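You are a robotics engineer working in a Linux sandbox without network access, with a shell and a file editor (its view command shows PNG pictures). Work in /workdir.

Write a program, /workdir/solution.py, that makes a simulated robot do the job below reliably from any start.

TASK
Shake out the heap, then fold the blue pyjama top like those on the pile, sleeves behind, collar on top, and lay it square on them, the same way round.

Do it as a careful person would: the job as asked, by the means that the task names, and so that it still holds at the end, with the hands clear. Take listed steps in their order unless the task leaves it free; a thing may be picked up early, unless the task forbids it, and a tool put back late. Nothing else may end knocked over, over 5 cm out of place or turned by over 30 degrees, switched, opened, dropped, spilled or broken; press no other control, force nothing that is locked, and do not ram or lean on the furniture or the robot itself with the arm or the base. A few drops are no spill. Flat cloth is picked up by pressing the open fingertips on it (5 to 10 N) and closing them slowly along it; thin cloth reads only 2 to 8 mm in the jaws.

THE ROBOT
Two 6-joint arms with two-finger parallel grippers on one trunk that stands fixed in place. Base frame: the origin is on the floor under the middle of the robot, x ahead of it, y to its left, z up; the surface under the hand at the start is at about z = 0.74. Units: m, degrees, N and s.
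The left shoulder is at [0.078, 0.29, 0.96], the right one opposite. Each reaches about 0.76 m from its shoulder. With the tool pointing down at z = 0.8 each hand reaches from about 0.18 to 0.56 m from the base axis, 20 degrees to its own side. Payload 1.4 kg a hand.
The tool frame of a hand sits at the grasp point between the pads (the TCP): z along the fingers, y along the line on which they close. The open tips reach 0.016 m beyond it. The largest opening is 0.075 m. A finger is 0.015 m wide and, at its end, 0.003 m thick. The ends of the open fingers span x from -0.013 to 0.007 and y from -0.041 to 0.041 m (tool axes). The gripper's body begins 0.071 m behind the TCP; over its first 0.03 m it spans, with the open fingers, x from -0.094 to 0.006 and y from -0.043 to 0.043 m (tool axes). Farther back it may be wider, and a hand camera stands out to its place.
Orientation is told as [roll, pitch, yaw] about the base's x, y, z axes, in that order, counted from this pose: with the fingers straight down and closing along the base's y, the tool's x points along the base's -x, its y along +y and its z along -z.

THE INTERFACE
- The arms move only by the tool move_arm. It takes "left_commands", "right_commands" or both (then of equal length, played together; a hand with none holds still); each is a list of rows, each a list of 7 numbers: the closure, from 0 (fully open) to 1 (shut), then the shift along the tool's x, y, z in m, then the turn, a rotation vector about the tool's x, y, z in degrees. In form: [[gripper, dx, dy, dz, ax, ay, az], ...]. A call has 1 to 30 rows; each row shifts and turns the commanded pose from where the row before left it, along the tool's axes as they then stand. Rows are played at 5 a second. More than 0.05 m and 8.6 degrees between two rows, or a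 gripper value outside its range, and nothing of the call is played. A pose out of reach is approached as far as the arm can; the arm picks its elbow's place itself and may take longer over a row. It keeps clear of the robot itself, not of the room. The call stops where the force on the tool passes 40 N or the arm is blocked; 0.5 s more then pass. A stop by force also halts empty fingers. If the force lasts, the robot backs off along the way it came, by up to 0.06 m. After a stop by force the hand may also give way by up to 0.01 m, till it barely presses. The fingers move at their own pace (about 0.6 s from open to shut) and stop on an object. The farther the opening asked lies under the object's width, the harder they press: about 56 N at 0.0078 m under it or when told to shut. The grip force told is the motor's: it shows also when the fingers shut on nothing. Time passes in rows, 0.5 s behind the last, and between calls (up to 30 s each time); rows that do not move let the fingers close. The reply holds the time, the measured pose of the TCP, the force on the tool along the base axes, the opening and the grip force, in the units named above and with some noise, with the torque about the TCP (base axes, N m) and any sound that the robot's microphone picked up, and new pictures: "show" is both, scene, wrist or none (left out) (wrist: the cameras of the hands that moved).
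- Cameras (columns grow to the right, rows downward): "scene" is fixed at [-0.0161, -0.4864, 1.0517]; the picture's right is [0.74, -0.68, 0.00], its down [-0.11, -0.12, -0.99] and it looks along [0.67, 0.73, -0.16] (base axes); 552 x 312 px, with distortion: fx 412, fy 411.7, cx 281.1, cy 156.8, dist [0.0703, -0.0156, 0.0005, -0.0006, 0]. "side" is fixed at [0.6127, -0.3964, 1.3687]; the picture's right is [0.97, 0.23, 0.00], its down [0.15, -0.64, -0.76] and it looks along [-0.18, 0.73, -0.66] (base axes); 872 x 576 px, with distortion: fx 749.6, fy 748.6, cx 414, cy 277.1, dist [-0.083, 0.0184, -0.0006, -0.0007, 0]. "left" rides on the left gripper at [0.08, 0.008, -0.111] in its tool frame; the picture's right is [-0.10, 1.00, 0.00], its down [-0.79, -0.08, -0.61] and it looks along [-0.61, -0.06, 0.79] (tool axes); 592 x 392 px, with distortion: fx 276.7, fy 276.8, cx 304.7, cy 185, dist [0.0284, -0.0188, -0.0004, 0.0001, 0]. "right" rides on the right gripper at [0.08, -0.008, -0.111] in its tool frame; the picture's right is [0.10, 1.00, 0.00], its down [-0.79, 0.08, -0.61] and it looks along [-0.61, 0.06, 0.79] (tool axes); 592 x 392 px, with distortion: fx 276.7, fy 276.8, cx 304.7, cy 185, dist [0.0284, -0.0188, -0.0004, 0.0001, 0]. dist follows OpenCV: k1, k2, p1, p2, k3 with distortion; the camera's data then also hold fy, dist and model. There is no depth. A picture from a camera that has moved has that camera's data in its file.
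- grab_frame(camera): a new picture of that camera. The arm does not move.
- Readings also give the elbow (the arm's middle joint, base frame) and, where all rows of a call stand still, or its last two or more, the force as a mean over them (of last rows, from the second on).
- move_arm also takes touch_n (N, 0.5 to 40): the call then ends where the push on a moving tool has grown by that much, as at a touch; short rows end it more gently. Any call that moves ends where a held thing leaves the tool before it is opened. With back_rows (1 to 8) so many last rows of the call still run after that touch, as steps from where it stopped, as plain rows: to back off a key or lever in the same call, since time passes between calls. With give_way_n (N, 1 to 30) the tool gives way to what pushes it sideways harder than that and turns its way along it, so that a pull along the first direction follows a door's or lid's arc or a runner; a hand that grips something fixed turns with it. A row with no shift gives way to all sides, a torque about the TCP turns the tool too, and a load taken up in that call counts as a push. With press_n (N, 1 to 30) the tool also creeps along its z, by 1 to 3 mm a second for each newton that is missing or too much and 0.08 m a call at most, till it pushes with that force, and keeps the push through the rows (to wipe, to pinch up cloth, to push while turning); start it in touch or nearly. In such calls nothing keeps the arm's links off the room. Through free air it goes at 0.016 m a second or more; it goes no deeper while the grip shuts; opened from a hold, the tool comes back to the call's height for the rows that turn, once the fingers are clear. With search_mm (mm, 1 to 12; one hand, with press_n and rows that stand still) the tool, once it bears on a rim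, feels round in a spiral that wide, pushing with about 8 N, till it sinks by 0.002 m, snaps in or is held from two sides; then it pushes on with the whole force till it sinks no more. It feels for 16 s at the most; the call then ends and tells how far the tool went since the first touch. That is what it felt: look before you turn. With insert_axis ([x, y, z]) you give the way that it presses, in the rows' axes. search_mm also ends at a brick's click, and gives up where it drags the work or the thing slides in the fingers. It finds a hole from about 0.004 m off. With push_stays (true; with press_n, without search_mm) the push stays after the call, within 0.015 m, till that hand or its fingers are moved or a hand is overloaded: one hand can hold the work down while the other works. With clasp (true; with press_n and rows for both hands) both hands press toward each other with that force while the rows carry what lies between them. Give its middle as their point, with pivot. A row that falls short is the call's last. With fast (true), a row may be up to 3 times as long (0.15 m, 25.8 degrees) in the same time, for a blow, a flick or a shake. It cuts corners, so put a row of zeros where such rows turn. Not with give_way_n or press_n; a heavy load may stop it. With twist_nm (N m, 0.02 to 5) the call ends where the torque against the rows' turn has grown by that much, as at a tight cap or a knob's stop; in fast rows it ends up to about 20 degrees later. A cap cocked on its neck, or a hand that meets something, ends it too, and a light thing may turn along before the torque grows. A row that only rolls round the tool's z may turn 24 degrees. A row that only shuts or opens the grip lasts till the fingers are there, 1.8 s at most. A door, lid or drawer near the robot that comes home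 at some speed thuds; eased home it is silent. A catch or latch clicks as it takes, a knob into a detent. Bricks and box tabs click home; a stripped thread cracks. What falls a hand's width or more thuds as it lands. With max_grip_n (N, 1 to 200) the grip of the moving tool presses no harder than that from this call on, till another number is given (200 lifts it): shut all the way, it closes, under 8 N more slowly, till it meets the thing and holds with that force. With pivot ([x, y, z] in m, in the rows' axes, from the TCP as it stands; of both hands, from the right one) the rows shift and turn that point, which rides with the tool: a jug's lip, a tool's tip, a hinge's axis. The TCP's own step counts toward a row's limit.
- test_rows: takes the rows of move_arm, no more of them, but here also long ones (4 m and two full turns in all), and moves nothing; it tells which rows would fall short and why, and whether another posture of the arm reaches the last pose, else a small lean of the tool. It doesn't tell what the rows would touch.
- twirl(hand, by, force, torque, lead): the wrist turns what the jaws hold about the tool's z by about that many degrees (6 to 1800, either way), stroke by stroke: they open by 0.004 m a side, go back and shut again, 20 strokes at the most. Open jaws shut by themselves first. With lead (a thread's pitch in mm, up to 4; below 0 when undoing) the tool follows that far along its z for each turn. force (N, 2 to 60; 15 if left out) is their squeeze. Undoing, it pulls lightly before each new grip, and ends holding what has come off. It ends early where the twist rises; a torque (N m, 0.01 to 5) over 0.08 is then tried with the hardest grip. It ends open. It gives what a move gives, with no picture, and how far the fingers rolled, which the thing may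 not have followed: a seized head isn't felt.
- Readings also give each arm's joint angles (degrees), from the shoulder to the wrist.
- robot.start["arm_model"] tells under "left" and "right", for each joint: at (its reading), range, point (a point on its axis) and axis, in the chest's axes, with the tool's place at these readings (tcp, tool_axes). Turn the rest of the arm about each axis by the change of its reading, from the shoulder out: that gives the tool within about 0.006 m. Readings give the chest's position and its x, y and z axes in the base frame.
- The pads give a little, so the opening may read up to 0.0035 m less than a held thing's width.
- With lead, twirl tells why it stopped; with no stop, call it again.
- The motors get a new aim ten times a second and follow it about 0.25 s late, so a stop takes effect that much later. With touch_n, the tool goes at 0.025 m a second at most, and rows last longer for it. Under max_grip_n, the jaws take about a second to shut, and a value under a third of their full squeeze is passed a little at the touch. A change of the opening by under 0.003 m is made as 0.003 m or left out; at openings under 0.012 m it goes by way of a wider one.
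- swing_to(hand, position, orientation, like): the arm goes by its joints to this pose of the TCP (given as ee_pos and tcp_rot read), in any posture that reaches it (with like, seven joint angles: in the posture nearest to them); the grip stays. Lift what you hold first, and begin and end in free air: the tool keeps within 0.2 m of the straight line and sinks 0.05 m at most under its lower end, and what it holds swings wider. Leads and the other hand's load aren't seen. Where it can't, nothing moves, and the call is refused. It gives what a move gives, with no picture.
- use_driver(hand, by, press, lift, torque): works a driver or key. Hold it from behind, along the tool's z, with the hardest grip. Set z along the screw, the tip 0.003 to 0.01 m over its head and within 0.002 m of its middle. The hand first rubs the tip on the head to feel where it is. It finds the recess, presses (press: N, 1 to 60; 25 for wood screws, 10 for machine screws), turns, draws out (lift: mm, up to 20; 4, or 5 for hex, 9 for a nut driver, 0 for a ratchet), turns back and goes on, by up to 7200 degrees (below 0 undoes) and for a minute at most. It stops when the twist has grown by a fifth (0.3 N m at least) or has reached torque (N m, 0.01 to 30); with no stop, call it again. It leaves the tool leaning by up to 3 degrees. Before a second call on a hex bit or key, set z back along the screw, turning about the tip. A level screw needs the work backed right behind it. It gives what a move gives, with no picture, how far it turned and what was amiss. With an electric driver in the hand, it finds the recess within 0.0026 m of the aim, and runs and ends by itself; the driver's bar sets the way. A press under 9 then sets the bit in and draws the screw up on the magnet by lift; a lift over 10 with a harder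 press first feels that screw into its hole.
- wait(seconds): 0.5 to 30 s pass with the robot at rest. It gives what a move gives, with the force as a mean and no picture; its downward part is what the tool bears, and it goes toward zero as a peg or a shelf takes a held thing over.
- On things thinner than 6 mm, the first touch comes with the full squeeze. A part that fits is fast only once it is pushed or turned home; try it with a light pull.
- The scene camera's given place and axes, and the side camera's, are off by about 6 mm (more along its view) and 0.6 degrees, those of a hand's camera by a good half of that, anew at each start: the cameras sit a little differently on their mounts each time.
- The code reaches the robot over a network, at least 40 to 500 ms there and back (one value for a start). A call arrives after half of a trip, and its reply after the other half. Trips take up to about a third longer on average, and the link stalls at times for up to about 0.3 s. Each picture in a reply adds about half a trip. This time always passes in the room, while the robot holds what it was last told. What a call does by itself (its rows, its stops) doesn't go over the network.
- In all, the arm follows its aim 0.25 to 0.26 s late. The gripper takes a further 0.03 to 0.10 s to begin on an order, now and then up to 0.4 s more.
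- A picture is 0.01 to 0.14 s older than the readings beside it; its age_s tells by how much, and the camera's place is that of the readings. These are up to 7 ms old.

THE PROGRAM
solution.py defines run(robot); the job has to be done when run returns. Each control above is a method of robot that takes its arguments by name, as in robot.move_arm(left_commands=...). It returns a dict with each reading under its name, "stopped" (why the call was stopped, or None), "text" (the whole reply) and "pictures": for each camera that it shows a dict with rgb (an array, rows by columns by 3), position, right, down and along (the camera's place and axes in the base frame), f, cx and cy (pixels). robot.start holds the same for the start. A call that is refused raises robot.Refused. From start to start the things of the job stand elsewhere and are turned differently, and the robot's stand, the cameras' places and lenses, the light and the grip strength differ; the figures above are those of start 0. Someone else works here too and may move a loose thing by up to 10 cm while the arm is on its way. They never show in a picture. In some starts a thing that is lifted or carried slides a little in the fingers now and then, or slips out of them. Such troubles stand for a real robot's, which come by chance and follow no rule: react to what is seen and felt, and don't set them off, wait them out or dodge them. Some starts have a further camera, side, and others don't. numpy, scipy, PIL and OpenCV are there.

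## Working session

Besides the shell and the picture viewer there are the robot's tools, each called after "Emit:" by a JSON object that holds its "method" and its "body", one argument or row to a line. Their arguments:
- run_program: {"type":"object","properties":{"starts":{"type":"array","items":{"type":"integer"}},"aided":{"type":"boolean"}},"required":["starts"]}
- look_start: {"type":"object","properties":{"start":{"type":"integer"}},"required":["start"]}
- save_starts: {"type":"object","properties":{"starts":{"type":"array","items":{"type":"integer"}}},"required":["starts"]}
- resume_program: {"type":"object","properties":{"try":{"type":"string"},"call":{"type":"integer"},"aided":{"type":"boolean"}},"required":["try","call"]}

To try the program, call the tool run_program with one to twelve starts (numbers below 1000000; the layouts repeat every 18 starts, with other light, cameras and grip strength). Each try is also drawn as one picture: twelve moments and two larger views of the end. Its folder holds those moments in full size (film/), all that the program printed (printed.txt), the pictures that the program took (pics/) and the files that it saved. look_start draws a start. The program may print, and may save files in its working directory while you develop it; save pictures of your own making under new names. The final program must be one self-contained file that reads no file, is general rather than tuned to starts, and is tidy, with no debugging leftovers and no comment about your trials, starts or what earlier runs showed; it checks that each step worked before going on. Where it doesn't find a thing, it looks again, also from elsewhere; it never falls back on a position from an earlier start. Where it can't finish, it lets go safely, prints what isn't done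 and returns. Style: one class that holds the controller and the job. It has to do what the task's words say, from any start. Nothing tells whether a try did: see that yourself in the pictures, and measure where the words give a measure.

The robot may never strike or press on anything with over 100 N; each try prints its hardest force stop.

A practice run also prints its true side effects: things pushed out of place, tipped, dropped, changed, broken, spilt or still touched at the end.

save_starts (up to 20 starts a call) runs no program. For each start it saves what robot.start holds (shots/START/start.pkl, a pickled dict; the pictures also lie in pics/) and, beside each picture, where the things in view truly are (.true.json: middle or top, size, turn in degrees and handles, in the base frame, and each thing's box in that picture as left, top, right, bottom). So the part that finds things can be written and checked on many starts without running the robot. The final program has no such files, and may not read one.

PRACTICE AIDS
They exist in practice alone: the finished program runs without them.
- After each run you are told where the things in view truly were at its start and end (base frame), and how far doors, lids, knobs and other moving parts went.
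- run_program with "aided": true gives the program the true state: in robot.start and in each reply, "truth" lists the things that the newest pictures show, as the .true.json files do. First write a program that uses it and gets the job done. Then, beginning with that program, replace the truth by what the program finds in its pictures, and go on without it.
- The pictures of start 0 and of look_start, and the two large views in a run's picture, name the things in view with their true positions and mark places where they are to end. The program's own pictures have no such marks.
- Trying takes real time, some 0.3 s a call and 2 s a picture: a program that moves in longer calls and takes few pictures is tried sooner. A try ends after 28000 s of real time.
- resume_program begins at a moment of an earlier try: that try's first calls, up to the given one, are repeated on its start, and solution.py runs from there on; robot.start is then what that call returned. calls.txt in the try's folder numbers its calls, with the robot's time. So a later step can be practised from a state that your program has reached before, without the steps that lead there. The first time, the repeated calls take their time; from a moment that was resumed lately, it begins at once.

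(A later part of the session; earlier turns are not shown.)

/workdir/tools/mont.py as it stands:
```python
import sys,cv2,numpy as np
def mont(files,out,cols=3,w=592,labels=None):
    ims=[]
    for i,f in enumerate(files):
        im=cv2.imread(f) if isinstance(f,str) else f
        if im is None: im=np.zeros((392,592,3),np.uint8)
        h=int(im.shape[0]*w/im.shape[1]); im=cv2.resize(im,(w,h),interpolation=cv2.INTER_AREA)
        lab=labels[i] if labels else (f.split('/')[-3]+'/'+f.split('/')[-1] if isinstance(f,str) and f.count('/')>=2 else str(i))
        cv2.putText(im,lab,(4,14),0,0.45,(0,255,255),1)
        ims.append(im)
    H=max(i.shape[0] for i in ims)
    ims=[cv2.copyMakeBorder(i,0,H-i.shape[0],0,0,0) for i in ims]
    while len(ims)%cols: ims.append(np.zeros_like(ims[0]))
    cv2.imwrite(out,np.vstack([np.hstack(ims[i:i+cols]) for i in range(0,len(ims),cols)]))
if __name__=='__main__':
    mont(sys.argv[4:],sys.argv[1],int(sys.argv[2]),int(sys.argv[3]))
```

View /workdir/tmp/a.png

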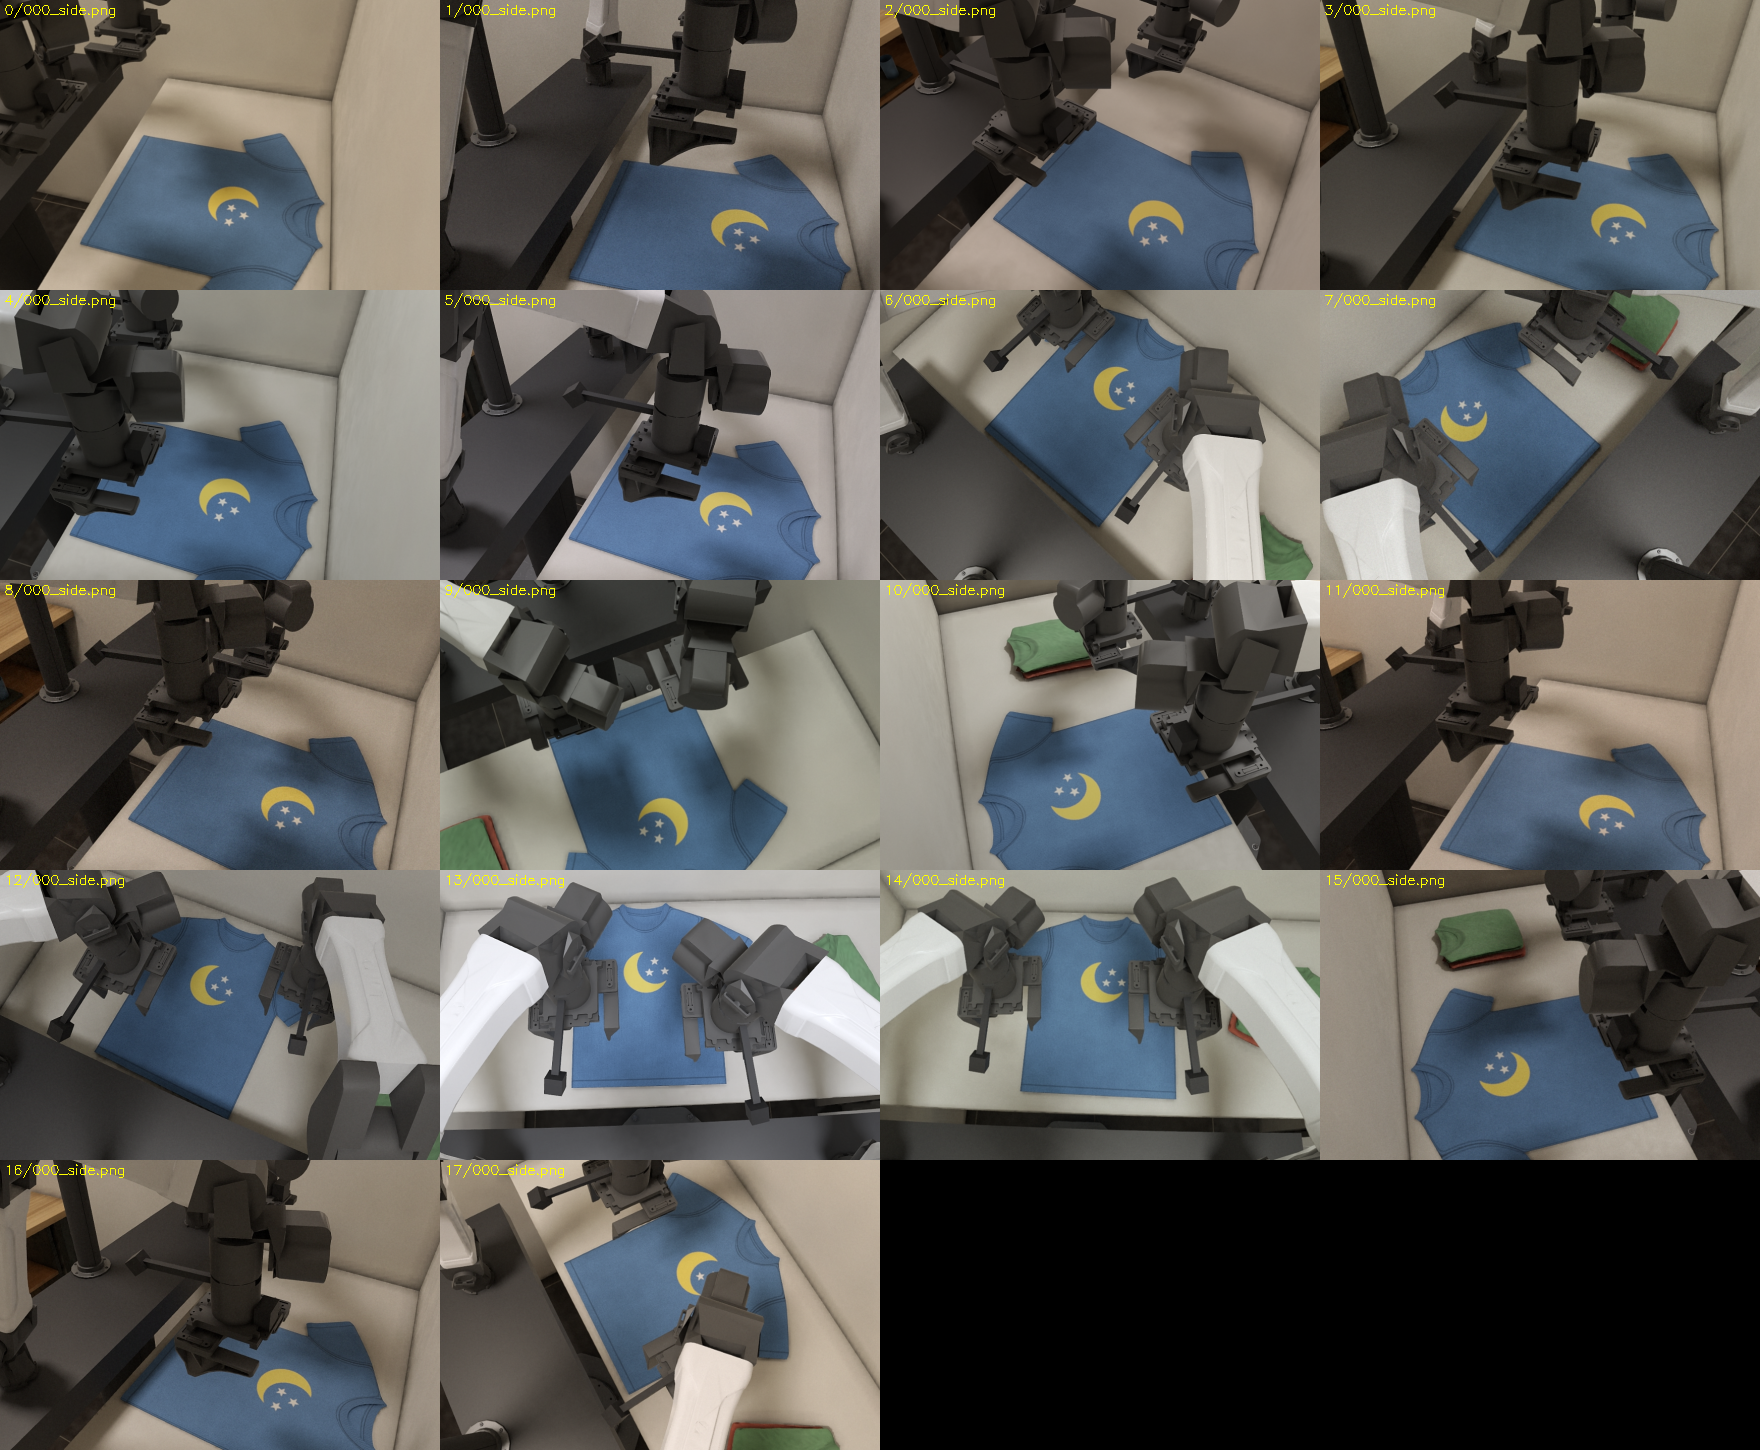

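View /workdir/tmp/b.png

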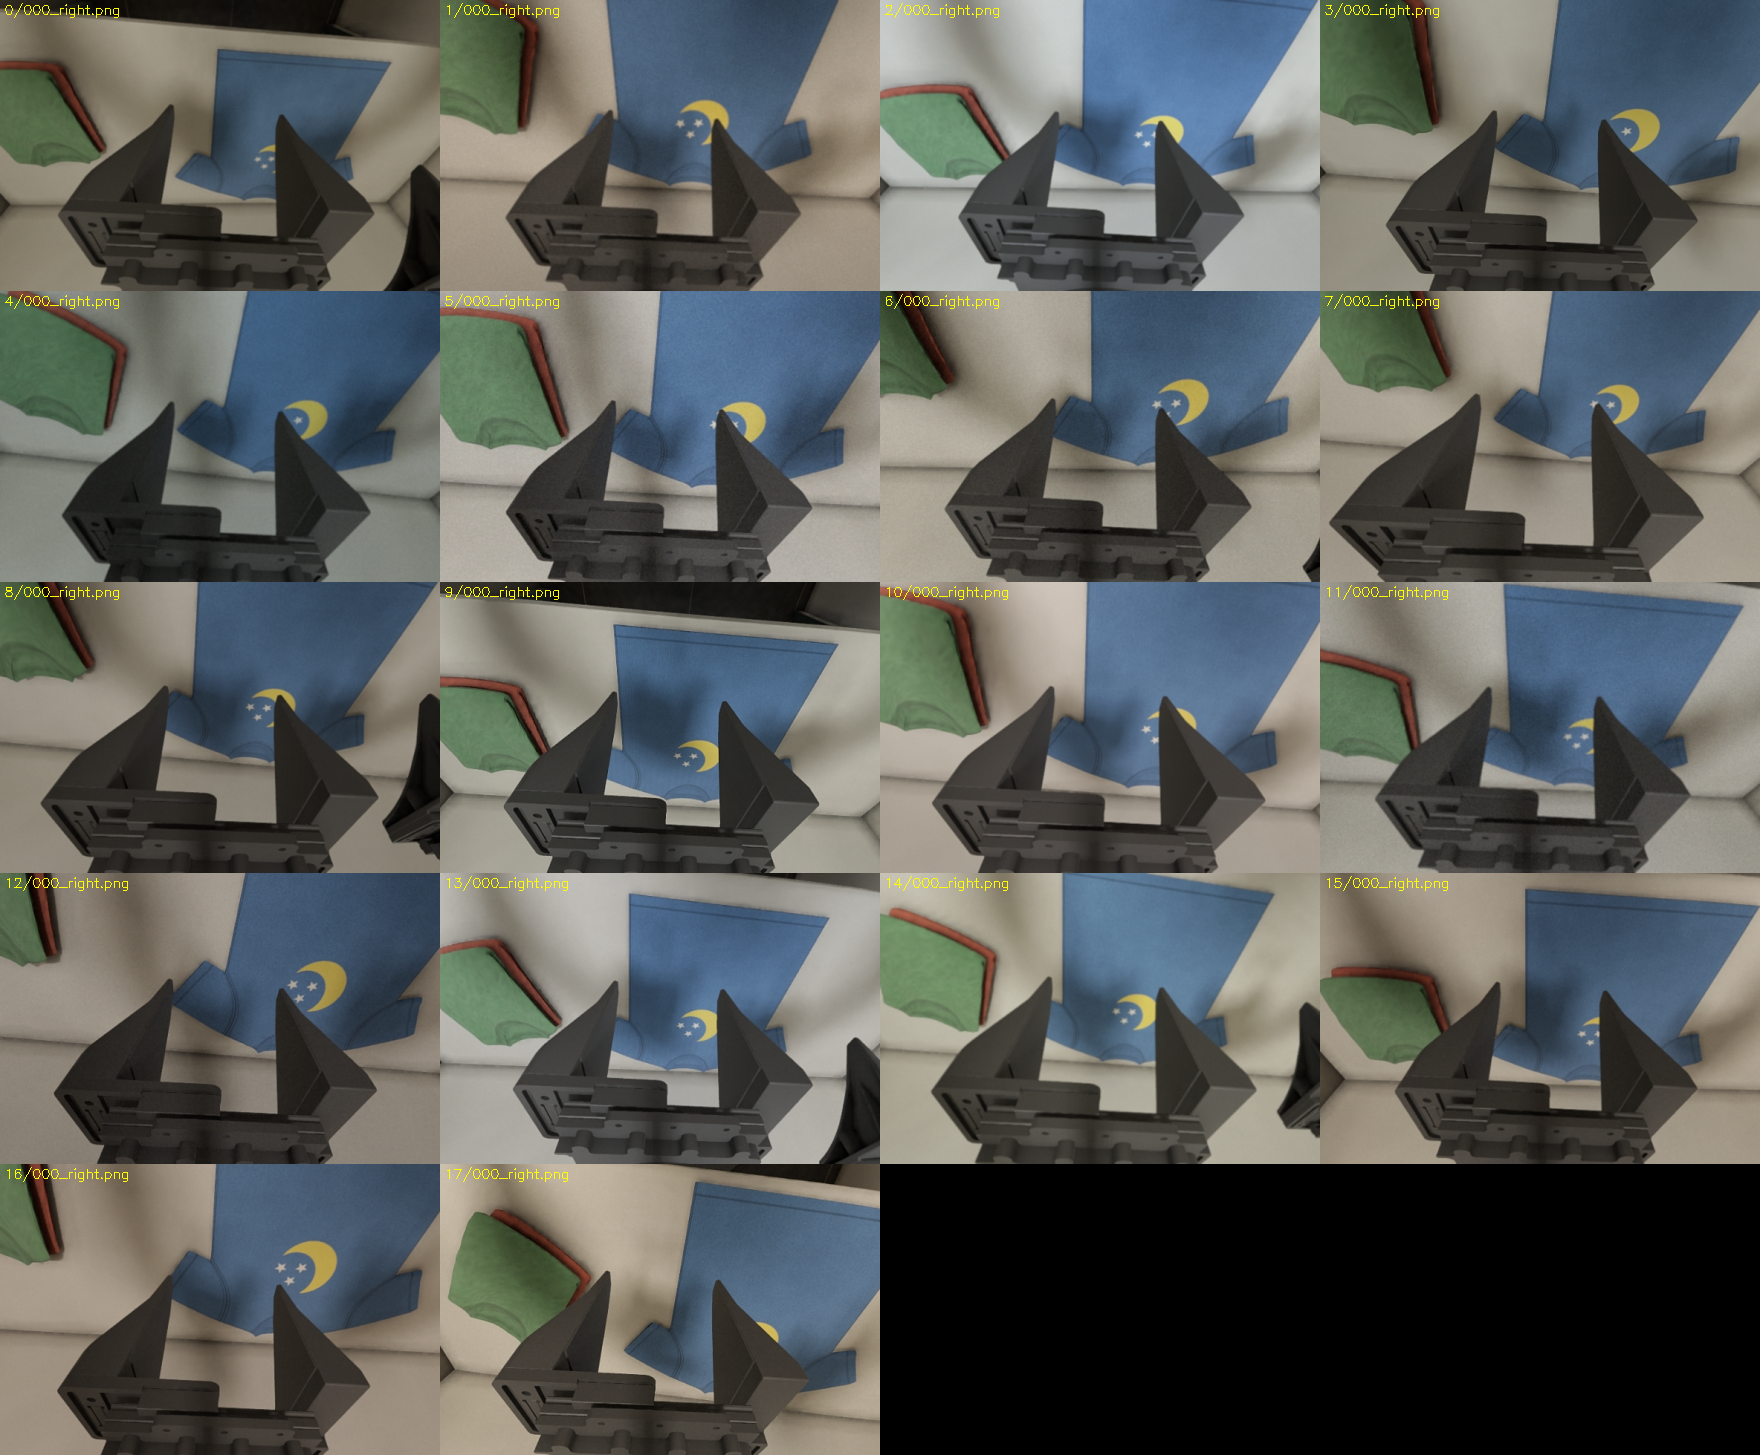

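```bash
cd /workdir; cat > tools/tab.py <<'E'
import json,glob,sys,numpy as np,pickle
for s in sys.argv[1:]:
    th={}
    for f in glob.glob(f'shots/{s}/pics/*.true.json'):
        for t in json.load(open(f))['things']: th[t['name']]=t
    b=th['blue pyjama top']; oc=np.array(b['own_corners']); d=np.array(b['neck'])-(oc[0]+oc[1])/2
    g=th.get('folded green pyjama top',{}); r=th.get('folded red pyjama top',{})
    st=pickle.load(open(f'shots/{s}/start.pkl','rb'))
    print(s,'c',b['centre'],'yaw %.1f len %.3f w %.3f'%(np.degrees(np.arctan2(d[1],d[0])),np.linalg.norm(d),np.linalg.norm(oc[0]-oc[1])),b['lies_open'],'G',g.get('centre'),g.get('yaw'),g.get('size'),'R',r.get('centre'),r.get('yaw'),list(st['pictures']), [n for n in th if 'pyjama' not in n])
E
python3 tools/tab.py $(seq 0 17)
cat > solution.py <<'E'
import time
def run(robot):
    print(robot.start['text'])
    print(robot.start.get('truth'))
    print([a for a in dir(robot) if not a.startswith('_')])
    t=time.time()
    r=robot.wait(seconds=2)
    print(r['text'], time.time()-t)
    t=time.time()
    r=robot.move_arm(left_commands=[[0,0,0,-0.02,0,0,0]]*3,right_commands=[[0,0,0,-0.02,0,0,0]]*3,show='both')
    print(r['text'], time.time()-t)
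    print(r.keys())
    print(r.get('truth'))
E
```

```text
0 c [0.513, 0.102, 0.742] yaw -0.5 len 0.435 w 0.333 1.0 G None None None R None None ['scene', 'right', 'left', 'side'] []
1 c [0.414, -0.014, 0.742] yaw 2.8 len 0.435 w 0.332 1.0 G [0.366, -0.41, 0.771] -111.0 [0.189, 0.229, 0.021] R [0.364, -0.403, 0.75] -114.0 ['scene', 'right', 'left', 'side'] []
2 c [0.463, 0.007, 0.742] yaw -2.2 len 0.435 w 0.333 1.0 G [0.511, -0.429, 0.771] -82.0 [0.189, 0.229, 0.021] R [0.511, -0.42, 0.75] -84.0 ['scene', 'right', 'left', 'side'] []
3 c [0.418, 0.044, 0.742] yaw -1.5 len 0.435 w 0.333 1.0 G [0.365, -0.395, 0.771] -97.0 [0.189, 0.229, 0.021] R [0.363, -0.398, 0.75] -100.0 ['scene', 'right', 'left', 'side'] []
4 c [0.451, -0.032, 0.742] yaw -1.3 len 0.435 w 0.333 1.0 G [0.454, -0.495, 0.771] -110.0 [0.189, 0.229, 0.021] R [0.452, -0.489, 0.75] -112.0 ['scene', 'right', 'left', 'side'] []
5 c [0.447, -0.032, 0.742] yaw -0.5 len 0.435 w 0.333 1.0 G [0.446, -0.448, 0.771] -86.0 [0.189, 0.229, 0.021] R [0.446, -0.443, 0.75] -89.0 ['scene', 'right', 'left', 'side'] []
6 c [0.409, 0.086, 0.742] yaw 2.7 len 0.434 w 0.333 1.0 G [0.333, -0.392, 0.771] -86.0 [0.189, 0.229, 0.021] R [0.333, -0.386, 0.75] -89.0 ['scene', 'right', 'left', 'side'] []
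7 c [0.419, 0.032, 0.742] yaw -0.3 len 0.434 w 0.333 1.0 G [0.349, -0.405, 0.771] -81.0 [0.189, 0.229, 0.021] R [0.349, -0.396, 0.75] -84.0 ['scene', 'right', 'left', 'side'] []
8 c [0.46, 0.018, 0.742] yaw -0.5 len 0.435 w 0.333 1.0 G [0.364, -0.424, 0.771] -82.0 [0.189, 0.229, 0.021] R [0.364, -0.416, 0.75] -84.0 ['scene', 'right', 'left', 'side'] []
9 c [0.499, 0.022, 0.742] yaw -0.3 len 0.435 w 0.333 1.0 G [0.49, -0.398, 0.771] -87.0 [0.189, 0.229, 0.021] R [0.489, -0.394, 0.75] -90.0 ['scene', 'right', 'left', 'side'] []
10 c [0.446, 0.027, 0.742] yaw 2.3 len 0.434 w 0.333 1.0 G [0.413, -0.403, 0.771] -92.0 [0.189, 0.229, 0.021] R [0.411, -0.402, 0.75] -94.0 ['scene', 'right', 'left', 'side'] []
11 c [0.506, 0.033, 0.742] yaw 1.3 len 0.435 w 0.333 1.0 G [0.513, -0.405, 0.771] -100.0 [0.189, 0.229, 0.021] R [0.511, -0.405, 0.75] -103.0 ['scene', 'right', 'left', 'side'] []
12 c [0.411, 0.009, 0.742] yaw -2.4 len 0.434 w 0.333 1.0 G [0.338, -0.496, 0.771] -100.0 [0.189, 0.229, 0.021] R [0.337, -0.497, 0.75] -102.0 ['scene', 'right', 'left', 'side'] []
13 c [0.474, 0.042, 0.742] yaw -0.7 len 0.434 w 0.333 1.0 G [0.461, -0.388, 0.771] -70.0 [0.189, 0.229, 0.021] R [0.458, -0.383, 0.75] -73.0 ['scene', 'right', 'left', 'side'] []
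14 c [0.469, -0.07, 0.742] yaw -1.3 len 0.435 w 0.333 1.0 G [0.458, -0.477, 0.771] -110.0 [0.189, 0.229, 0.021] R [0.457, -0.47, 0.75] -113.0 ['scene', 'right', 'left', 'side'] []
15 c [0.463, 0.074, 0.742] yaw -1.0 len 0.435 w 0.333 1.0 G [0.474, -0.341, 0.771] -89.0 [0.189, 0.229, 0.021] R [0.473, -0.338, 0.75] -92.0 ['scene', 'right', 'left', 'side'] []
16 c [0.403, -0.03, 0.742] yaw -0.2 len 0.435 w 0.333 1.0 G [0.337, -0.51, 0.771] -102.0 [0.189, 0.229, 0.021] R [0.335, -0.51, 0.75] -104.0 ['scene', 'right', 'left', 'side'] []
17 c [0.45, 0.125, 0.742] yaw -1.0 len 0.434 w 0.333 1.0 G [0.417, -0.326, 0.771] -123.0 [0.189, 0.229, 0.021] R [0.415, -0.318, 0.75] -125.0 ['scene', 'right', 'left', 'side'] []
```

Emit:
{"method": "run_program", "body": {
  "starts": [0],
  "aided": true
}}

```text
start 0: the program ran to its end; ended at 4 s after 2 calls; force stops 0; side effects: none; picture: runs/003_start0/film.png
truly, at the start (base frame, m): blue pyjama top middle [0.513, 0.102, 0.742], its own corners (two of the hem, then the upper outer ends) [[0.283, 0.27, 0.742], [0.28, -0.063, 0.742], [0.626, -0.151, 0.743], [0.63, 0.353, 0.743]], the middle of its top edge [0.716, 0.1, 0.742], 100% lying open
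truly, at the end (base frame, m): blue pyjama top middle [0.513, 0.102, 0.742], its own corners (two of the hem, then the upper outer ends) [[0.283, 0.27, 0.742], [0.28, -0.063, 0.742], [0.626, -0.151, 0.743], [0.63, 0.353, 0.743]], the middle of its top edge [0.716, 0.1, 0.742], 100% lying open
0.01, -0.01, -0.01]
left_grip_width: 0.0749
left_grasp_force: 0.1
left_joint angles: [28.3, 11.7, 0.0, 82.8, 85.1, 89.5, 27.7]
left_elbow: [0.1251, 0.2651, 1.219]
right_ee_pos: [0.2621, -0.0757, 1.008]
right_tcp_rot: [0.6, 0.0, 0.5]
right_wrist_force: [0.0, 0.4, 0.6]
right_mean force: [-0.02, -0.12, 0.1]
right_wrist_torque: [-0.06, -0.02, 0.03]
right_grip_width: 0.0749
right_grasp_force: 0.0
right_joint angles: [42.2, 13.4, 0.0, 83.1, 83.0, 89.6, 41.7]
right_elbow: [0.12, -0.2449, 1.2169]
chest position: [-0.0, -0.0, 0.96]
chest axes: [[1.0, 0.0, 0.0], [0.0, 1.0, 0.0], [0.0, 0.0, 1.0]] 2.5197505950927734
time_s: 3.5
left_ee_pos: [0.3022, 0.1446, 1.0298]
left_tcp_rot: [-1.0, -0.7, -0.6]
left_wrist_force: [-2.5, 1.3, -2.7]
left_wrist_torque: [-0.02, -0.02, -0.01]
left_grip_width: 0.0749
left_grasp_force: 0.2
left_joint angles: [28.3, 11.9, 0.0, 79.8, 87.1, 89.5, 27.7]
left_elbow: [0.1262, 0.2651, 1.2179]
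left hand out of reach, approached as far as the arm can: row 1 (row 1: joint 4 at its end (1 is at the shoulder); short by 0.008 m and 0.0 degrees)
right_ee_pos: [0.2649, -0.0734, 1.0273]
right_tcp_rot: [1.4, -0.9, 0.5]
right_wrist_force: [-3.4, -1.4, -2.1]
right_wrist_torque: [0.02, -0.02, 0.03]
right_grip_width: 0.0749
right_grasp_force: 0.0
right_joint angles: [42.2, 13.9, 0.0, 78.0, 86.6, 89.6, 41.7]
right_elbow: [0.1218, -0.2439, 1.216]
left joints allow a turn about the tool's z of: [150.0, -90.0]
right joints allow a turn about the tool's z of: [70.0, -10.0]
chest position: [-0.0, -0.0, 0.96]
chest axes: [[1.0, 0.0, 0.0], [0.0, 1.0, 0.0], [0.0, 0.0, 1.0]] 2.9296276569366455
dict_keys(['stopped', 'text', 'time_s', 'left_ee_pos', 'left_tcp_rot', 'left_wrist_force', 'left_wrist_torque', 'left_grip_width', 'left_grasp_force', 'left_joint angles', 'left_elbow', 'left hand out of reach, approached as far as the arm can', 'right_ee_pos', 'right_tcp_rot', 'right_wrist_force', 'right_wrist_torque', 'right_grip_width', 'right_grasp_force', 'right_joint angles', 'right_elbow', "left joints allow a turn about the tool's z of", "right joints allow a turn about the tool's z of", 'chest position', 'chest axes', 'truth', 'pictures'])
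[{'name': 'blue pyjama top', 'centre': [0.513, 0.102, 0.742], 'corners': [[0.28, -0.063, 0.742], [0.626, -0.151, 0.743], [0.63, 0.353, 0.743], [0.283, 0.27, 0.742]], 'top_z': 0.748, 'own_corners': [[0.283, 0.27, 0.742], [0.28, -0.063, 0.742], [0.626, -0.151, 0.743], [0.63, 0.353, 0.743]], 'lies_open': 1.0, 'neck': [0.716, 0.1, 0.742]}]
```

```bash
cd /workdir; ls -R runs/003_start0; cat runs/003_start0/calls.txt; head -c 3000 runs/003_start0/printed.txt; python3 -c "
import cv2,scipy,numpy; print(cv2.__version__,scipy.__version__,numpy.__version__)"; which gcc g++ cc; python3 -m pip list 2>/dev/null; ls $(python3 -c "import numpy,os;print(os.path.dirname(os.path.dirname(numpy.__file__)))")
```

```text
runs/003_start0:
calls.txt
film
film.png
pics
printed.txt
solution.py

runs/003_start0/film:
00_0s.png
01_0s.png
02_0s.png
03_4s.png
04_4s.png
05_4s.png
06_4s.png
07_4s.png
08_4s.png
09_4s.png
10_4s.png
11_4s.png

runs/003_start0/pics:
000_left.json
000_left.png
000_right.json
000_right.png
000_scene.json
000_scene.png
000_side.json
000_side.png
002_left.json
002_left.png
002_right.json
002_right.png
002_scene.json
002_scene.png
1 2.6 s wait
2 3.5 s move_arm
time_s: 0.0
left_ee_pos: [0.3009, 0.1455, 1.0189]
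left_tcp_rot: [-0.7, -0.2, -0.6]
left_wrist_force: [0.7, 0.5, -0.3]
left_wrist_torque: [-0.02, 0.05, 0.03]
left_grip_width: 0.0749
left_grasp_force: 0.1
left_joint angles: [28.3, 11.7, 0.0, 82.8, 85.1, 89.5, 27.7]
left_elbow: [0.1251, 0.2651, 1.219]
right_ee_pos: [0.2622, -0.0758, 1.008]
right_tcp_rot: [0.6, 0.0, 0.5]
right_wrist_force: [-0.7, -0.7, 0.1]
right_wrist_torque: [0.02, -0.02, 0.01]
right_grip_width: 0.0749
right_grasp_force: 0.2
right_joint angles: [42.2, 13.5, 0.0, 83.1, 83.0, 89.6, 41.7]
right_elbow: [0.12, -0.2449, 1.2169]
chest position: [-0.0, -0.0, 0.96]
chest axes: [[1.0, -0.0004, 0.0], [0.0004, 1.0, 0.0], [0.0, 0.0, 1.0]]
[{'name': 'blue pyjama top', 'centre': [0.513, 0.102, 0.742], 'corners': [[0.28, -0.063, 0.742], [0.626, -0.151, 0.743], [0.63, 0.353, 0.743], [0.283, 0.27, 0.742]], 'top_z': 0.748, 'own_corners': [[0.283, 0.27, 0.742], [0.28, -0.063, 0.742], [0.626, -0.151, 0.743], [0.63, 0.353, 0.743]], 'lies_open': 1.0, 'neck': [0.716, 0.1, 0.742]}]
['Refused', 'start']
time_s: 2.6
left_ee_pos: [0.3009, 0.1456, 1.0189]
left_tcp_rot: [-0.7, -0.2, -0.6]
left_wrist_force: [-0.2, 0.4, 0.3]
left_mean force: [0.38, -0.18, 0.06]
left_wrist_torque: [-0.01, -0.01, -0.01]
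left_grip_width: 0.0749
left_grasp_force: 0.1
left_joint angles: [28.3, 11.7, 0.0, 82.8, 85.1, 89.5, 27.7]
left_elbow: [0.1251, 0.2651, 1.219]
right_ee_pos: [0.2621, -0.0757, 1.008]
right_tcp_rot: [0.6, 0.0, 0.5]
right_wrist_force: [0.0, 0.4, 0.6]
right_mean force: [-0.02, -0.12, 0.1]
right_wrist_torque: [-0.06, -0.02, 0.03]
right_grip_width: 0.0749
right_grasp_force: 0.0
right_joint angles: [42.2, 13.4, 0.0, 83.1, 83.0, 89.6, 41.7]
right_elbow: [0.12, -0.2449, 1.2169]
chest position: [-0.0, -0.0, 0.96]
chest axes: [[1.0, 0.0, 0.0], [0.0, 1.0, 0.0], [0.0, 0.0, 1.0]] 2.5197505950927734
time_s: 3.5
left_ee_pos: [0.3022, 0.1446, 1.0298]
left_tcp_rot: [-1.0, -0.7, -0.6]
left_wrist_force: [-2.5, 1.3, -2.7]
left_wrist_torque: [-0.02, -0.02, -0.01]
left_grip_width: 0.0749
left_grasp_force: 0.2
left_joint angles: [28.3, 11.9, 0.0, 79.8, 87.1, 89.5, 27.7]
left_elbow: [0.1262, 0.2651, 1.2179]
left hand out of reach, approached as far as the arm can: row 1 (row 1: joint 4 at its end (1 is at the shoulder); short by 0.008 m and 0.0 degrees)
right_ee_pos: [0.2649, -0.0734, 1.0273]
right_tcp_rot: [1.4, -0.9, 0.5]
right_wrist_force: [-3.4, -1.4, -2.1]
right_wrist_torque: [0.02, -0.02, 0.03]
right_grip_width: 0.0749
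right_grasp_force: 0.0
right_joint angles: [42.2, 13.9, 0.0, 78.0, 86.6, 89.6, 41.7]
right_elbow: [0.1218, -0.2439, 1.216]
left joints allow a turn about the tool's z of: [150.0, -90.0]
right joints allow a turn about the tool's z of: [70.0, -10.0]
chest position: [-0.0, -0.0, 0.96]
chest axes: [[1.0, 0.0, 0.0], [0.0, 1.0, 0.0], [0.0, 0.0, 1.0]] 2.9296276569366455
dict_keys(['stopped', 'text', 'time_s', 'left_ee_pos', 'left_tcp_rot', 'left_wrist_force', 'left_wrist_torque', 'left_grip_width', 'left_grasp_force', 'left_j4.12.0 1.16.1 2.3.5
OpenGL
PIL
__pycache__
absl
absl_py-2.2.2.dist-info
etils
etils-1.12.0.dist-info
fsspec
fsspec-2024.12.0.dist-info
glfw
glfw-2.10.0.dist-info
importlib_resources
importlib_resources-6.4.4.dist-info
mujoco
mujoco-3.10.0.dist-info
mujoco.libs
numpy
numpy-2.3.5.dist-info
numpy.libs
pillow-12.3.0.dist-info
pillow.libs
pyopengl-3.1.10.dist-info
scipy
scipy-1.16.1.dist-info
scipy.libs
typing_extensions-4.15.0.dist-info
typing_extensions.py
zipp
zipp-3.21.0.dist-infowhich: no gcc in (/usr/local/sbin:/usr/local/bin:/usr/sbin:/usr/bin:/sbin:/bin)
which: no g++ in (/usr/local/sbin:/usr/local/bin:/usr/sbin:/usr/bin:/sbin:/bin)
which: no cc in (/usr/local/sbin:/usr/local/bin:/usr/sbin:/usr/bin:/sbin:/bin)
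```

View /workdir/runs/003_start0/film.png

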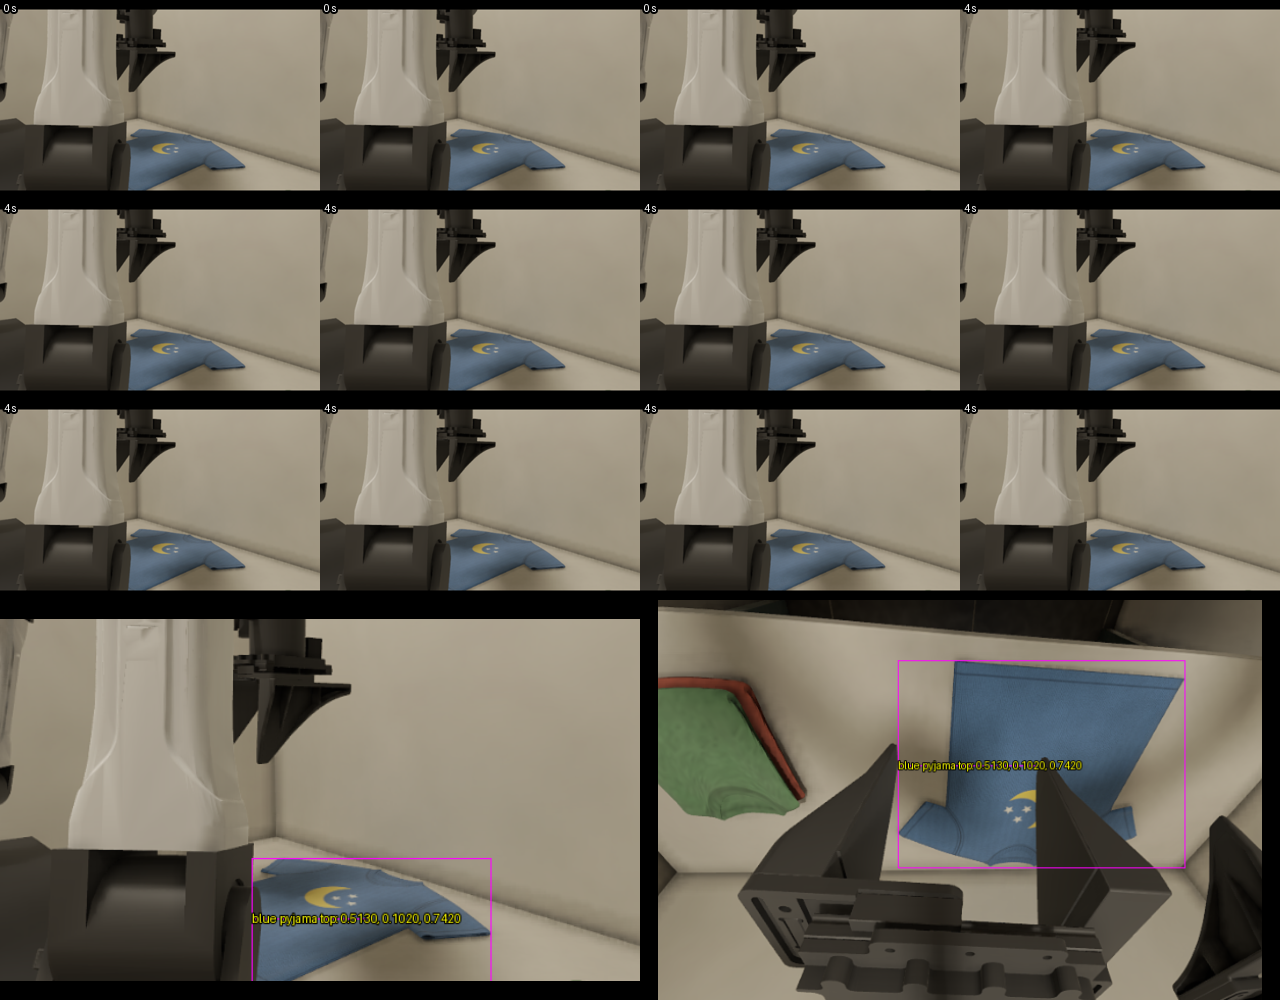

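```bash
cd /workdir; cat > tools/geo.py <<'E'
import pickle,numpy as np
from scipy.spatial.transform import Rotation as Rot
def fk(m,q,upto=7):
    R=np.eye(3);t=np.zeros(3)
    for i in range(upto):
        a=np.array(m['axis'][i]);p=np.array(m['point'][i])
        if np.linalg.norm(a)<.5: continue
        Ri=Rot.from_rotvec(a/np.linalg.norm(a)*np.radians(q[i]-m['at'][i])).as_matrix()
        t=t+R@(p-Ri@p);R=R@Ri
    return R,t
for s in (0,1,7):
  d=pickle.load(open(f'shots/{s}/start.pkl','rb'))
  for h in('left','right'):
    m=d['arm_model'][h]
    q=[0,0,0,90,0,90,0]
    print(s,h,m['range'])
    for i in range(7):
        R,t=fk(m,q,i); print('  ',i,np.round(R@m['point'][i]+t,4),np.round(R@m['axis'][i],3))
    R,t=fk(m,q); print('  tcp',np.round(R@m['tcp']+t,4),np.round(R@np.array(m['tool_axes']).T,3).tolist())
E
python3 tools/geo.py
```

```text
0 left [[-148.0, 173.0], [-88.0, 118.0], [0.0, 0.0], [2.0, 175.0], [-88.0, 88.0], [2.0, 178.0], [-118.0, 118.0]]
   0 [ 0.06    0.3    -0.0409] [ 0.  0. -1.]
   1 [0.08 0.3  0.  ] [0. 1. 0.]
   2 [0.08 0.3  0.  ] [0. 0. 0.]
   3 [0.08   0.2999 0.264 ] [ 0.  1. -0.]
   4 [0.325 0.3   0.324] [ 0.  1. -0.]
   5 [0.399  0.3    0.3635] [ 0. -0.  1.]
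   6 [0.4343 0.3    0.324 ] [-1.  0.  0.]
  tcp [0.5653 0.2999 0.28  ] [[-0.0, 0.0, 1.0], [-0.0, 1.0, -0.0], [-1.0, -0.0, -0.0]]
0 right [[-148.0, 173.0], [-88.0, 118.0], [0.0, 0.0], [2.0, 175.0], [-88.0, 88.0], [2.0, 178.0], [-118.0, 118.0]]
   0 [ 0.06   -0.3    -0.0409] [0. 0. 1.]
   1 [ 0.08 -0.3   0.  ] [0. 1. 0.]
   2 [ 0.08 -0.3   0.  ] [0. 0. 0.]
   3 [ 0.08   -0.2999  0.264 ] [ 0.  1. -0.]
   4 [ 0.325 -0.3    0.324] [ 0.  1. -0.]
   5 [ 0.399  -0.3     0.3636] [-0. -0. -1.]
   6 [ 0.4343 -0.3     0.324 ] [ 1. -0. -0.]
  tcp [ 0.5653 -0.3     0.28  ] [[-0.0, 0.0, 1.0], [-0.0, 1.0, -0.0], [-1.0, -0.0, -0.0]]
1 left [[-148.0, 173.0], [-88.0, 118.0], [0.0, 0.0], [2.0, 175.0], [-88.0, 88.0], [2.0, 178.0], [-118.0, 118.0]]
   0 [ 0.06    0.3    -0.0409] [ 0.  0. -1.]
   1 [0.08 0.3  0.  ] [0. 1. 0.]
   2 [0.08 0.3  0.  ] [0. 0. 0.]
   3 [0.08   0.2999 0.264 ] [0. 1. 0.]
   4 [0.325 0.3   0.324] [ 0.  1. -0.]
   5 [0.399  0.3    0.3635] [-0.  0.  1.]
   6 [0.4343 0.3    0.324 ] [-1. -0. -0.]
  tcp [0.5653 0.3001 0.28  ] [[0.0, 0.0, 1.0], [0.0, 1.0, 0.0], [-1.0, 0.0, 0.0]]
1 right [[-148.0, 173.0], [-88.0, 118.0], [0.0, 0.0], [2.0, 175.0], [-88.0, 88.0], [2.0, 178.0], [-118.0, 118.0]]
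   0 [ 0.06   -0.3    -0.0409] [0. 0. 1.]
   1 [ 0.08   -0.2999 -0.    ] [-0.  1.  0.]
   2 [ 0.08   -0.2999 -0.    ] [0. 0. 0.]
   3 [ 0.08  -0.3    0.264] [-0.  1.  0.]
   4 [ 0.325  -0.2999  0.324 ] [-0.  1. -0.]
   5 [ 0.3989 -0.3     0.3635] [-0.  0. -1.]
   6 [ 0.4343 -0.3     0.324 ] [ 1.  0. -0.]
  tcp [ 0.5652 -0.3     0.28  ] [[-0.0, -0.0, 1.0], [-0.0, 1.0, 0.0], [-1.0, 0.0, -0.0]]
7 left [[-148.0, 173.0], [-88.0, 118.0], [0.0, 0.0], [2.0, 175.0], [-88.0, 88.0], [2.0, 178.0], [-118.0, 118.0]]
   0 [ 0.06    0.3    -0.0409] [ 0.  0. -1.]
   1 [ 0.08    0.2999 -0.    ] [0. 1. 0.]
   2 [ 0.08    0.2999 -0.    ] [0. 0. 0.]
   3 [0.08   0.2999 0.264 ] [ 0.  1. -0.]
   4 [0.3251 0.3    0.324 ] [ 0.  1. -0.]
   5 [0.399  0.3    0.3634] [-0.  0.  1.]
   6 [0.4344 0.3001 0.324 ] [-1.  0. -0.]
  tcp [0.5653 0.3    0.28  ] [[0.0, 0.0, 1.0], [-0.0, 1.0, -0.0], [-1.0, -0.0, 0.0]]
7 right [[-148.0, 173.0], [-88.0, 118.0], [0.0, 0.0], [2.0, 175.0], [-88.0, 88.0], [2.0, 178.0], [-118.0, 118.0]]
   0 [ 0.06   -0.3    -0.0409] [0. 0. 1.]
   1 [ 0.0799 -0.3     0.    ] [-0.  1.  0.]
   2 [ 0.0799 -0.3     0.    ] [0. 0. 0.]
   3 [ 0.08  -0.3    0.264] [-0.  1. -0.]
   4 [ 0.3249 -0.3     0.3241] [-0.  1. -0.]
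   5 [ 0.399  -0.3     0.3636] [ 0.  0. -1.]
   6 [ 0.4342 -0.3     0.3241] [1. 0. 0.]
  tcp [ 0.5652 -0.3     0.2802] [[0.0, -0.0, 1.0], [0.0, 1.0, 0.0], [-1.0, 0.0, 0.0]]
```

Emit:
{"method": "save_starts", "body": {
  "starts": [18,19,20,21,22,23,24,25,1000,1001,1002,1003,50000,50001,50002,50003,700000,700001,700002,700003]
}}

```text
shots/18: start.pkl, pics/000_scene.true.json, pics/000_right.true.json, pics/000_left.true.json, pics/000_side.true.json
shots/19: start.pkl, pics/000_scene.true.json, pics/000_right.true.json, pics/000_left.true.json, pics/000_side.true.json
shots/20: start.pkl, pics/000_scene.true.json, pics/000_right.true.json, pics/000_left.true.json, pics/000_side.true.json
shots/21: start.pkl, pics/000_scene.true.json, pics/000_right.true.json, pics/000_left.true.json, pics/000_side.true.json
shots/22: start.pkl, pics/000_scene.true.json, pics/000_right.true.json, pics/000_left.true.json, pics/000_side.true.json
shots/23: start.pkl, pics/000_scene.true.json, pics/000_right.true.json, pics/000_left.true.json, pics/000_side.true.json
shots/24: start.pkl, pics/000_scene.true.json, pics/000_right.true.json, pics/000_left.true.json, pics/000_side.true.json
shots/25: start.pkl, pics/000_scene.true.json, pics/000_right.true.json, pics/000_left.true.json, pics/000_side.true.json
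shots/1000: start.pkl, pics/000_scene.true.json, pics/000_right.true.json, pics/000_left.true.json, pics/000_side.true.json
shots/1001: start.pkl, pics/000_scene.true.json, pics/000_right.true.json, pics/000_left.true.json, pics/000_side.true.json
shots/1002: start.pkl, pics/000_scene.true.json, pics/000_right.true.json, pics/000_left.true.json, pics/000_side.true.json
shots/1003: start.pkl, pics/000_scene.true.json, pics/000_right.true.json, pics/000_left.true.json, pics/000_side.true.json
shots/50000: start.pkl, pics/000_scene.true.json, pics/000_right.true.json, pics/000_left.true.json, pics/000_side.true.json
shots/50001: start.pkl, pics/000_scene.true.json, pics/000_right.true.json, pics/000_left.true.json, pics/000_side.true.json
shots/50002: start.pkl, pics/000_scene.true.json, pics/000_right.true.json, pics/000_left.true.json, pics/000_side.true.json
shots/50003: start.pkl, pics/000_scene.true.json, pics/000_right.true.json, pics/000_left.true.json, pics/000_side.true.json
shots/700000: start.pkl, pics/000_scene.true.json, pics/000_right.true.json, pics/000_left.true.json, pics/000_side.true.json
shots/700001: start.pkl, pics/000_scene.true.json, pics/000_right.true.json, pics/000_left.true.json, pics/000_side.true.json
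shots/700002: start.pkl, pics/000_scene.true.json, pics/000_right.true.json, pics/000_left.true.json, pics/000_side.true.json
shots/700003: start.pkl, pics/000_scene.true.json, pics/000_right.true.json, pics/000_left.true.json, pics/000_side.true.json
```

```bash
cd /workdir; python3 tools/tab.py 18 19 20 21 22 23 24 25 1000 1001 1002 1003 50000 50001 50002 50003 700000 700001 700002 700003 | cut -c1-170; python3 - <<'E'
import pickle
for s in (0,1,2,3,4,5,18,19,20,1000):
    d=pickle.load(open(f'shots/{s}/start.pkl','rb'))
    print(s,d['chest position'],[(c,p['rgb'].shape[:2],p['f'],p['position'].round(2).tolist()) for c,p in d['pictures'].items()])
E
python3 tools/mont.py tmp/a.png 6 300 $(for s in $(seq 0 17); do echo shots/$s/pics/000_scene.png; done)
```

```text
18 c [0.513, 0.102, 0.742] yaw -0.5 len 0.435 w 0.333 1.0 G [0.441, -0.406, 0.771] -83.0 [0.189, 0.229, 0.021] R [0.441, -0.399, 0.75] -86.0 ['scene', 'right', 'left', 's
19 c [0.414, -0.014, 0.742] yaw 2.8 len 0.435 w 0.332 1.0 G [0.366, -0.41, 0.771] -111.0 [0.189, 0.229, 0.021] R [0.364, -0.403, 0.75] -114.0 ['scene', 'right', 'left', '
20 c [0.463, 0.007, 0.742] yaw -2.2 len 0.435 w 0.333 1.0 G [0.511, -0.429, 0.771] -82.0 [0.189, 0.229, 0.021] R [0.511, -0.42, 0.75] -84.0 ['scene', 'right', 'left', 'si
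21 c [0.418, 0.044, 0.742] yaw -1.5 len 0.435 w 0.333 1.0 G [0.365, -0.395, 0.771] -97.0 [0.189, 0.229, 0.021] R [0.363, -0.398, 0.75] -100.0 ['scene', 'right', 'left', '
22 c [0.451, -0.032, 0.742] yaw -1.3 len 0.435 w 0.333 1.0 G [0.454, -0.495, 0.771] -110.0 [0.189, 0.229, 0.021] R [0.452, -0.489, 0.75] -112.0 ['scene', 'right', 'left',
23 c [0.447, -0.032, 0.742] yaw -0.5 len 0.435 w 0.333 1.0 G [0.446, -0.448, 0.771] -86.0 [0.189, 0.229, 0.021] R [0.446, -0.443, 0.75] -89.0 ['scene', 'right', 'left', '
24 c [0.409, 0.086, 0.742] yaw 2.7 len 0.434 w 0.333 1.0 G [0.333, -0.392, 0.771] -86.0 [0.189, 0.229, 0.021] R [0.333, -0.386, 0.75] -89.0 ['scene', 'right', 'left', 'si
25 c [0.419, 0.032, 0.742] yaw -0.3 len 0.434 w 0.333 1.0 G [0.349, -0.405, 0.771] -81.0 [0.189, 0.229, 0.021] R [0.349, -0.396, 0.75] -84.0 ['scene', 'right', 'left', 's
1000 c [0.446, 0.027, 0.742] yaw 2.3 len 0.434 w 0.333 1.0 G [0.413, -0.403, 0.771] -92.0 [0.189, 0.229, 0.021] R [0.411, -0.402, 0.75] -94.0 ['scene', 'right', 'left', '
1001 c [0.506, 0.033, 0.742] yaw 1.3 len 0.435 w 0.333 1.0 G [0.513, -0.405, 0.771] -100.0 [0.189, 0.229, 0.021] R [0.511, -0.405, 0.75] -103.0 ['scene', 'right', 'left',
1002 c [0.411, 0.009, 0.742] yaw -2.4 len 0.434 w 0.333 1.0 G [0.338, -0.496, 0.771] -100.0 [0.189, 0.229, 0.021] R [0.337, -0.497, 0.75] -102.0 ['scene', 'right', 'left'
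1003 c [0.474, 0.042, 0.742] yaw -0.7 len 0.434 w 0.333 1.0 G [0.461, -0.388, 0.771] -70.0 [0.189, 0.229, 0.021] R [0.458, -0.383, 0.75] -73.0 ['scene', 'right', 'left', 
50000 c [0.469, -0.07, 0.742] yaw -1.3 len 0.435 w 0.333 1.0 G [0.458, -0.477, 0.771] -110.0 [0.189, 0.229, 0.021] R [0.457, -0.47, 0.75] -113.0 ['scene', 'right', 'left'
50001 c [0.463, 0.074, 0.742] yaw -1.0 len 0.435 w 0.333 1.0 G [0.474, -0.341, 0.771] -89.0 [0.189, 0.229, 0.021] R [0.473, -0.338, 0.75] -92.0 ['scene', 'right', 'left',
50002 c [0.403, -0.03, 0.742] yaw -0.2 len 0.435 w 0.333 1.0 G [0.337, -0.51, 0.771] -102.0 [0.189, 0.229, 0.021] R [0.335, -0.51, 0.75] -104.0 ['scene', 'right', 'left',
50003 c [0.45, 0.125, 0.742] yaw -1.1 len 0.434 w 0.332 1.0 G [0.417, -0.325, 0.771] -123.0 [0.189, 0.229, 0.021] R [0.415, -0.317, 0.75] -125.0 ['scene', 'right', 'left'
700000 c [0.403, -0.03, 0.742] yaw -0.2 len 0.435 w 0.333 1.0 G [0.337, -0.51, 0.771] -102.0 [0.189, 0.229, 0.021] R [0.335, -0.51, 0.75] -104.0 ['scene', 'right', 'left'
700001 c [0.45, 0.125, 0.742] yaw -1.0 len 0.434 w 0.333 1.0 G [0.417, -0.326, 0.771] -123.0 [0.189, 0.229, 0.021] R [0.415, -0.318, 0.75] -125.0 ['scene', 'right', 'left
700002 c [0.513, 0.102, 0.742] yaw -0.5 len 0.435 w 0.333 1.0 G None None None R None None ['scene', 'right', 'left', 'side'] []
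700003 c [0.414, -0.014, 0.742] yaw 2.8 len 0.435 w 0.332 1.0 G [0.366, -0.41, 0.771] -111.0 [0.189, 0.229, 0.021] R [0.364, -0.403, 0.75] -114.0 ['scene', 'right', 'left
0 [-0.0, -0.0, 0.96] [('scene', (312, 552), 412.0, [-0.02, -0.49, 1.05]), ('right', (392, 592), 276.7, [0.18, -0.09, 1.12]), ('left', (392, 592), 276.7, [0.22, 0.16, 1.13]), ('side', (576, 872), 749.6, [0.61, -0.4, 1.37])]
1 [-0.0003, -0.0001, 0.9602] [('scene', (312, 552), 412.0, [0.15, -0.06, 1.56]), ('right', (392, 592), 276.7, [0.24, -0.11, 1.09]), ('left', (392, 592), 276.7, [0.21, 0.17, 1.11]), ('side', (576, 872), 749.6, [0.41, -0.53, 1.25])]
2 [-0.0, -0.0003, 0.9603] [('scene', (312, 552), 412.0, [0.14, -0.59, 1.03]), ('right', (392, 592), 276.7, [0.23, -0.14, 1.09]), ('left', (392, 592), 276.7, [0.27, 0.19, 1.06]), ('side', (576, 872), 749.6, [0.58, -0.36, 1.39])]
3 [-0.0002, -0.0, 0.96] [('scene', (312, 552), 412.0, [0.18, 0.12, 1.57]), ('right', (392, 592), 276.7, [0.23, -0.13, 1.06]), ('left', (392, 592), 276.7, [0.26, 0.21, 1.06]), ('side', (576, 872), 749.6, [0.45, -0.47, 1.3])]
4 [-0.0001, 0.0002, 0.9602] [('scene', (312, 552), 412.0, [-0.01, -0.63, 1.06]), ('right', (392, 592), 276.7, [0.25, -0.22, 1.1]), ('left', (392, 592), 276.7, [0.19, 0.06, 1.1]), ('side', (576, 872), 749.6, [0.56, -0.46, 1.41])]
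5 [-0.0, -0.0001, 0.9599] [('scene', (312, 552), 412.0, [-0.11, -0.54, 1.08]), ('right', (392, 592), 276.7, [0.27, -0.19, 1.06]), ('left', (392, 592), 276.7, [0.18, 0.07, 1.12]), ('side', (576, 872), 749.6, [0.49, -0.54, 1.34])]
18 [-0.0002, 0.0001, 0.9599] [('scene', (312, 552), 412.0, [0.56, 0.19, 1.55]), ('right', (392, 592), 276.7, [0.23, -0.13, 1.09]), ('left', (392, 592), 276.7, [0.22, 0.15, 1.09]), ('side', (576, 872), 749.6, [0.4, -0.39, 1.46])]
19 [0.0, -0.0001, 0.9599] [('scene', (312, 552), 412.0, [0.07, -0.58, 1.11]), ('right', (392, 592), 276.7, [0.23, -0.12, 1.06]), ('left', (392, 592), 276.7, [0.22, 0.16, 1.11]), ('side', (576, 872), 749.6, [0.24, 0.09, 1.58])]
20 [-0.0001, 0.0001, 0.9601] [('scene', (312, 552), 412.0, [0.2, -0.65, 1.06]), ('right', (392, 592), 276.7, [0.23, -0.14, 1.12]), ('left', (392, 592), 276.7, [0.18, 0.1, 1.11]), ('side', (576, 872), 749.6, [0.5, 0.38, 1.42])]
1000 [0.0, -0.0001, 0.9598] [('scene', (312, 552), 412.0, [0.07, -0.6, 1.09]), ('right', (392, 592), 276.7, [0.22, -0.16, 1.13]), ('left', (392, 592), 276.7, [0.23, 0.13, 1.06]), ('side', (576, 872), 749.6, [0.48, 0.35, 1.44])]
```

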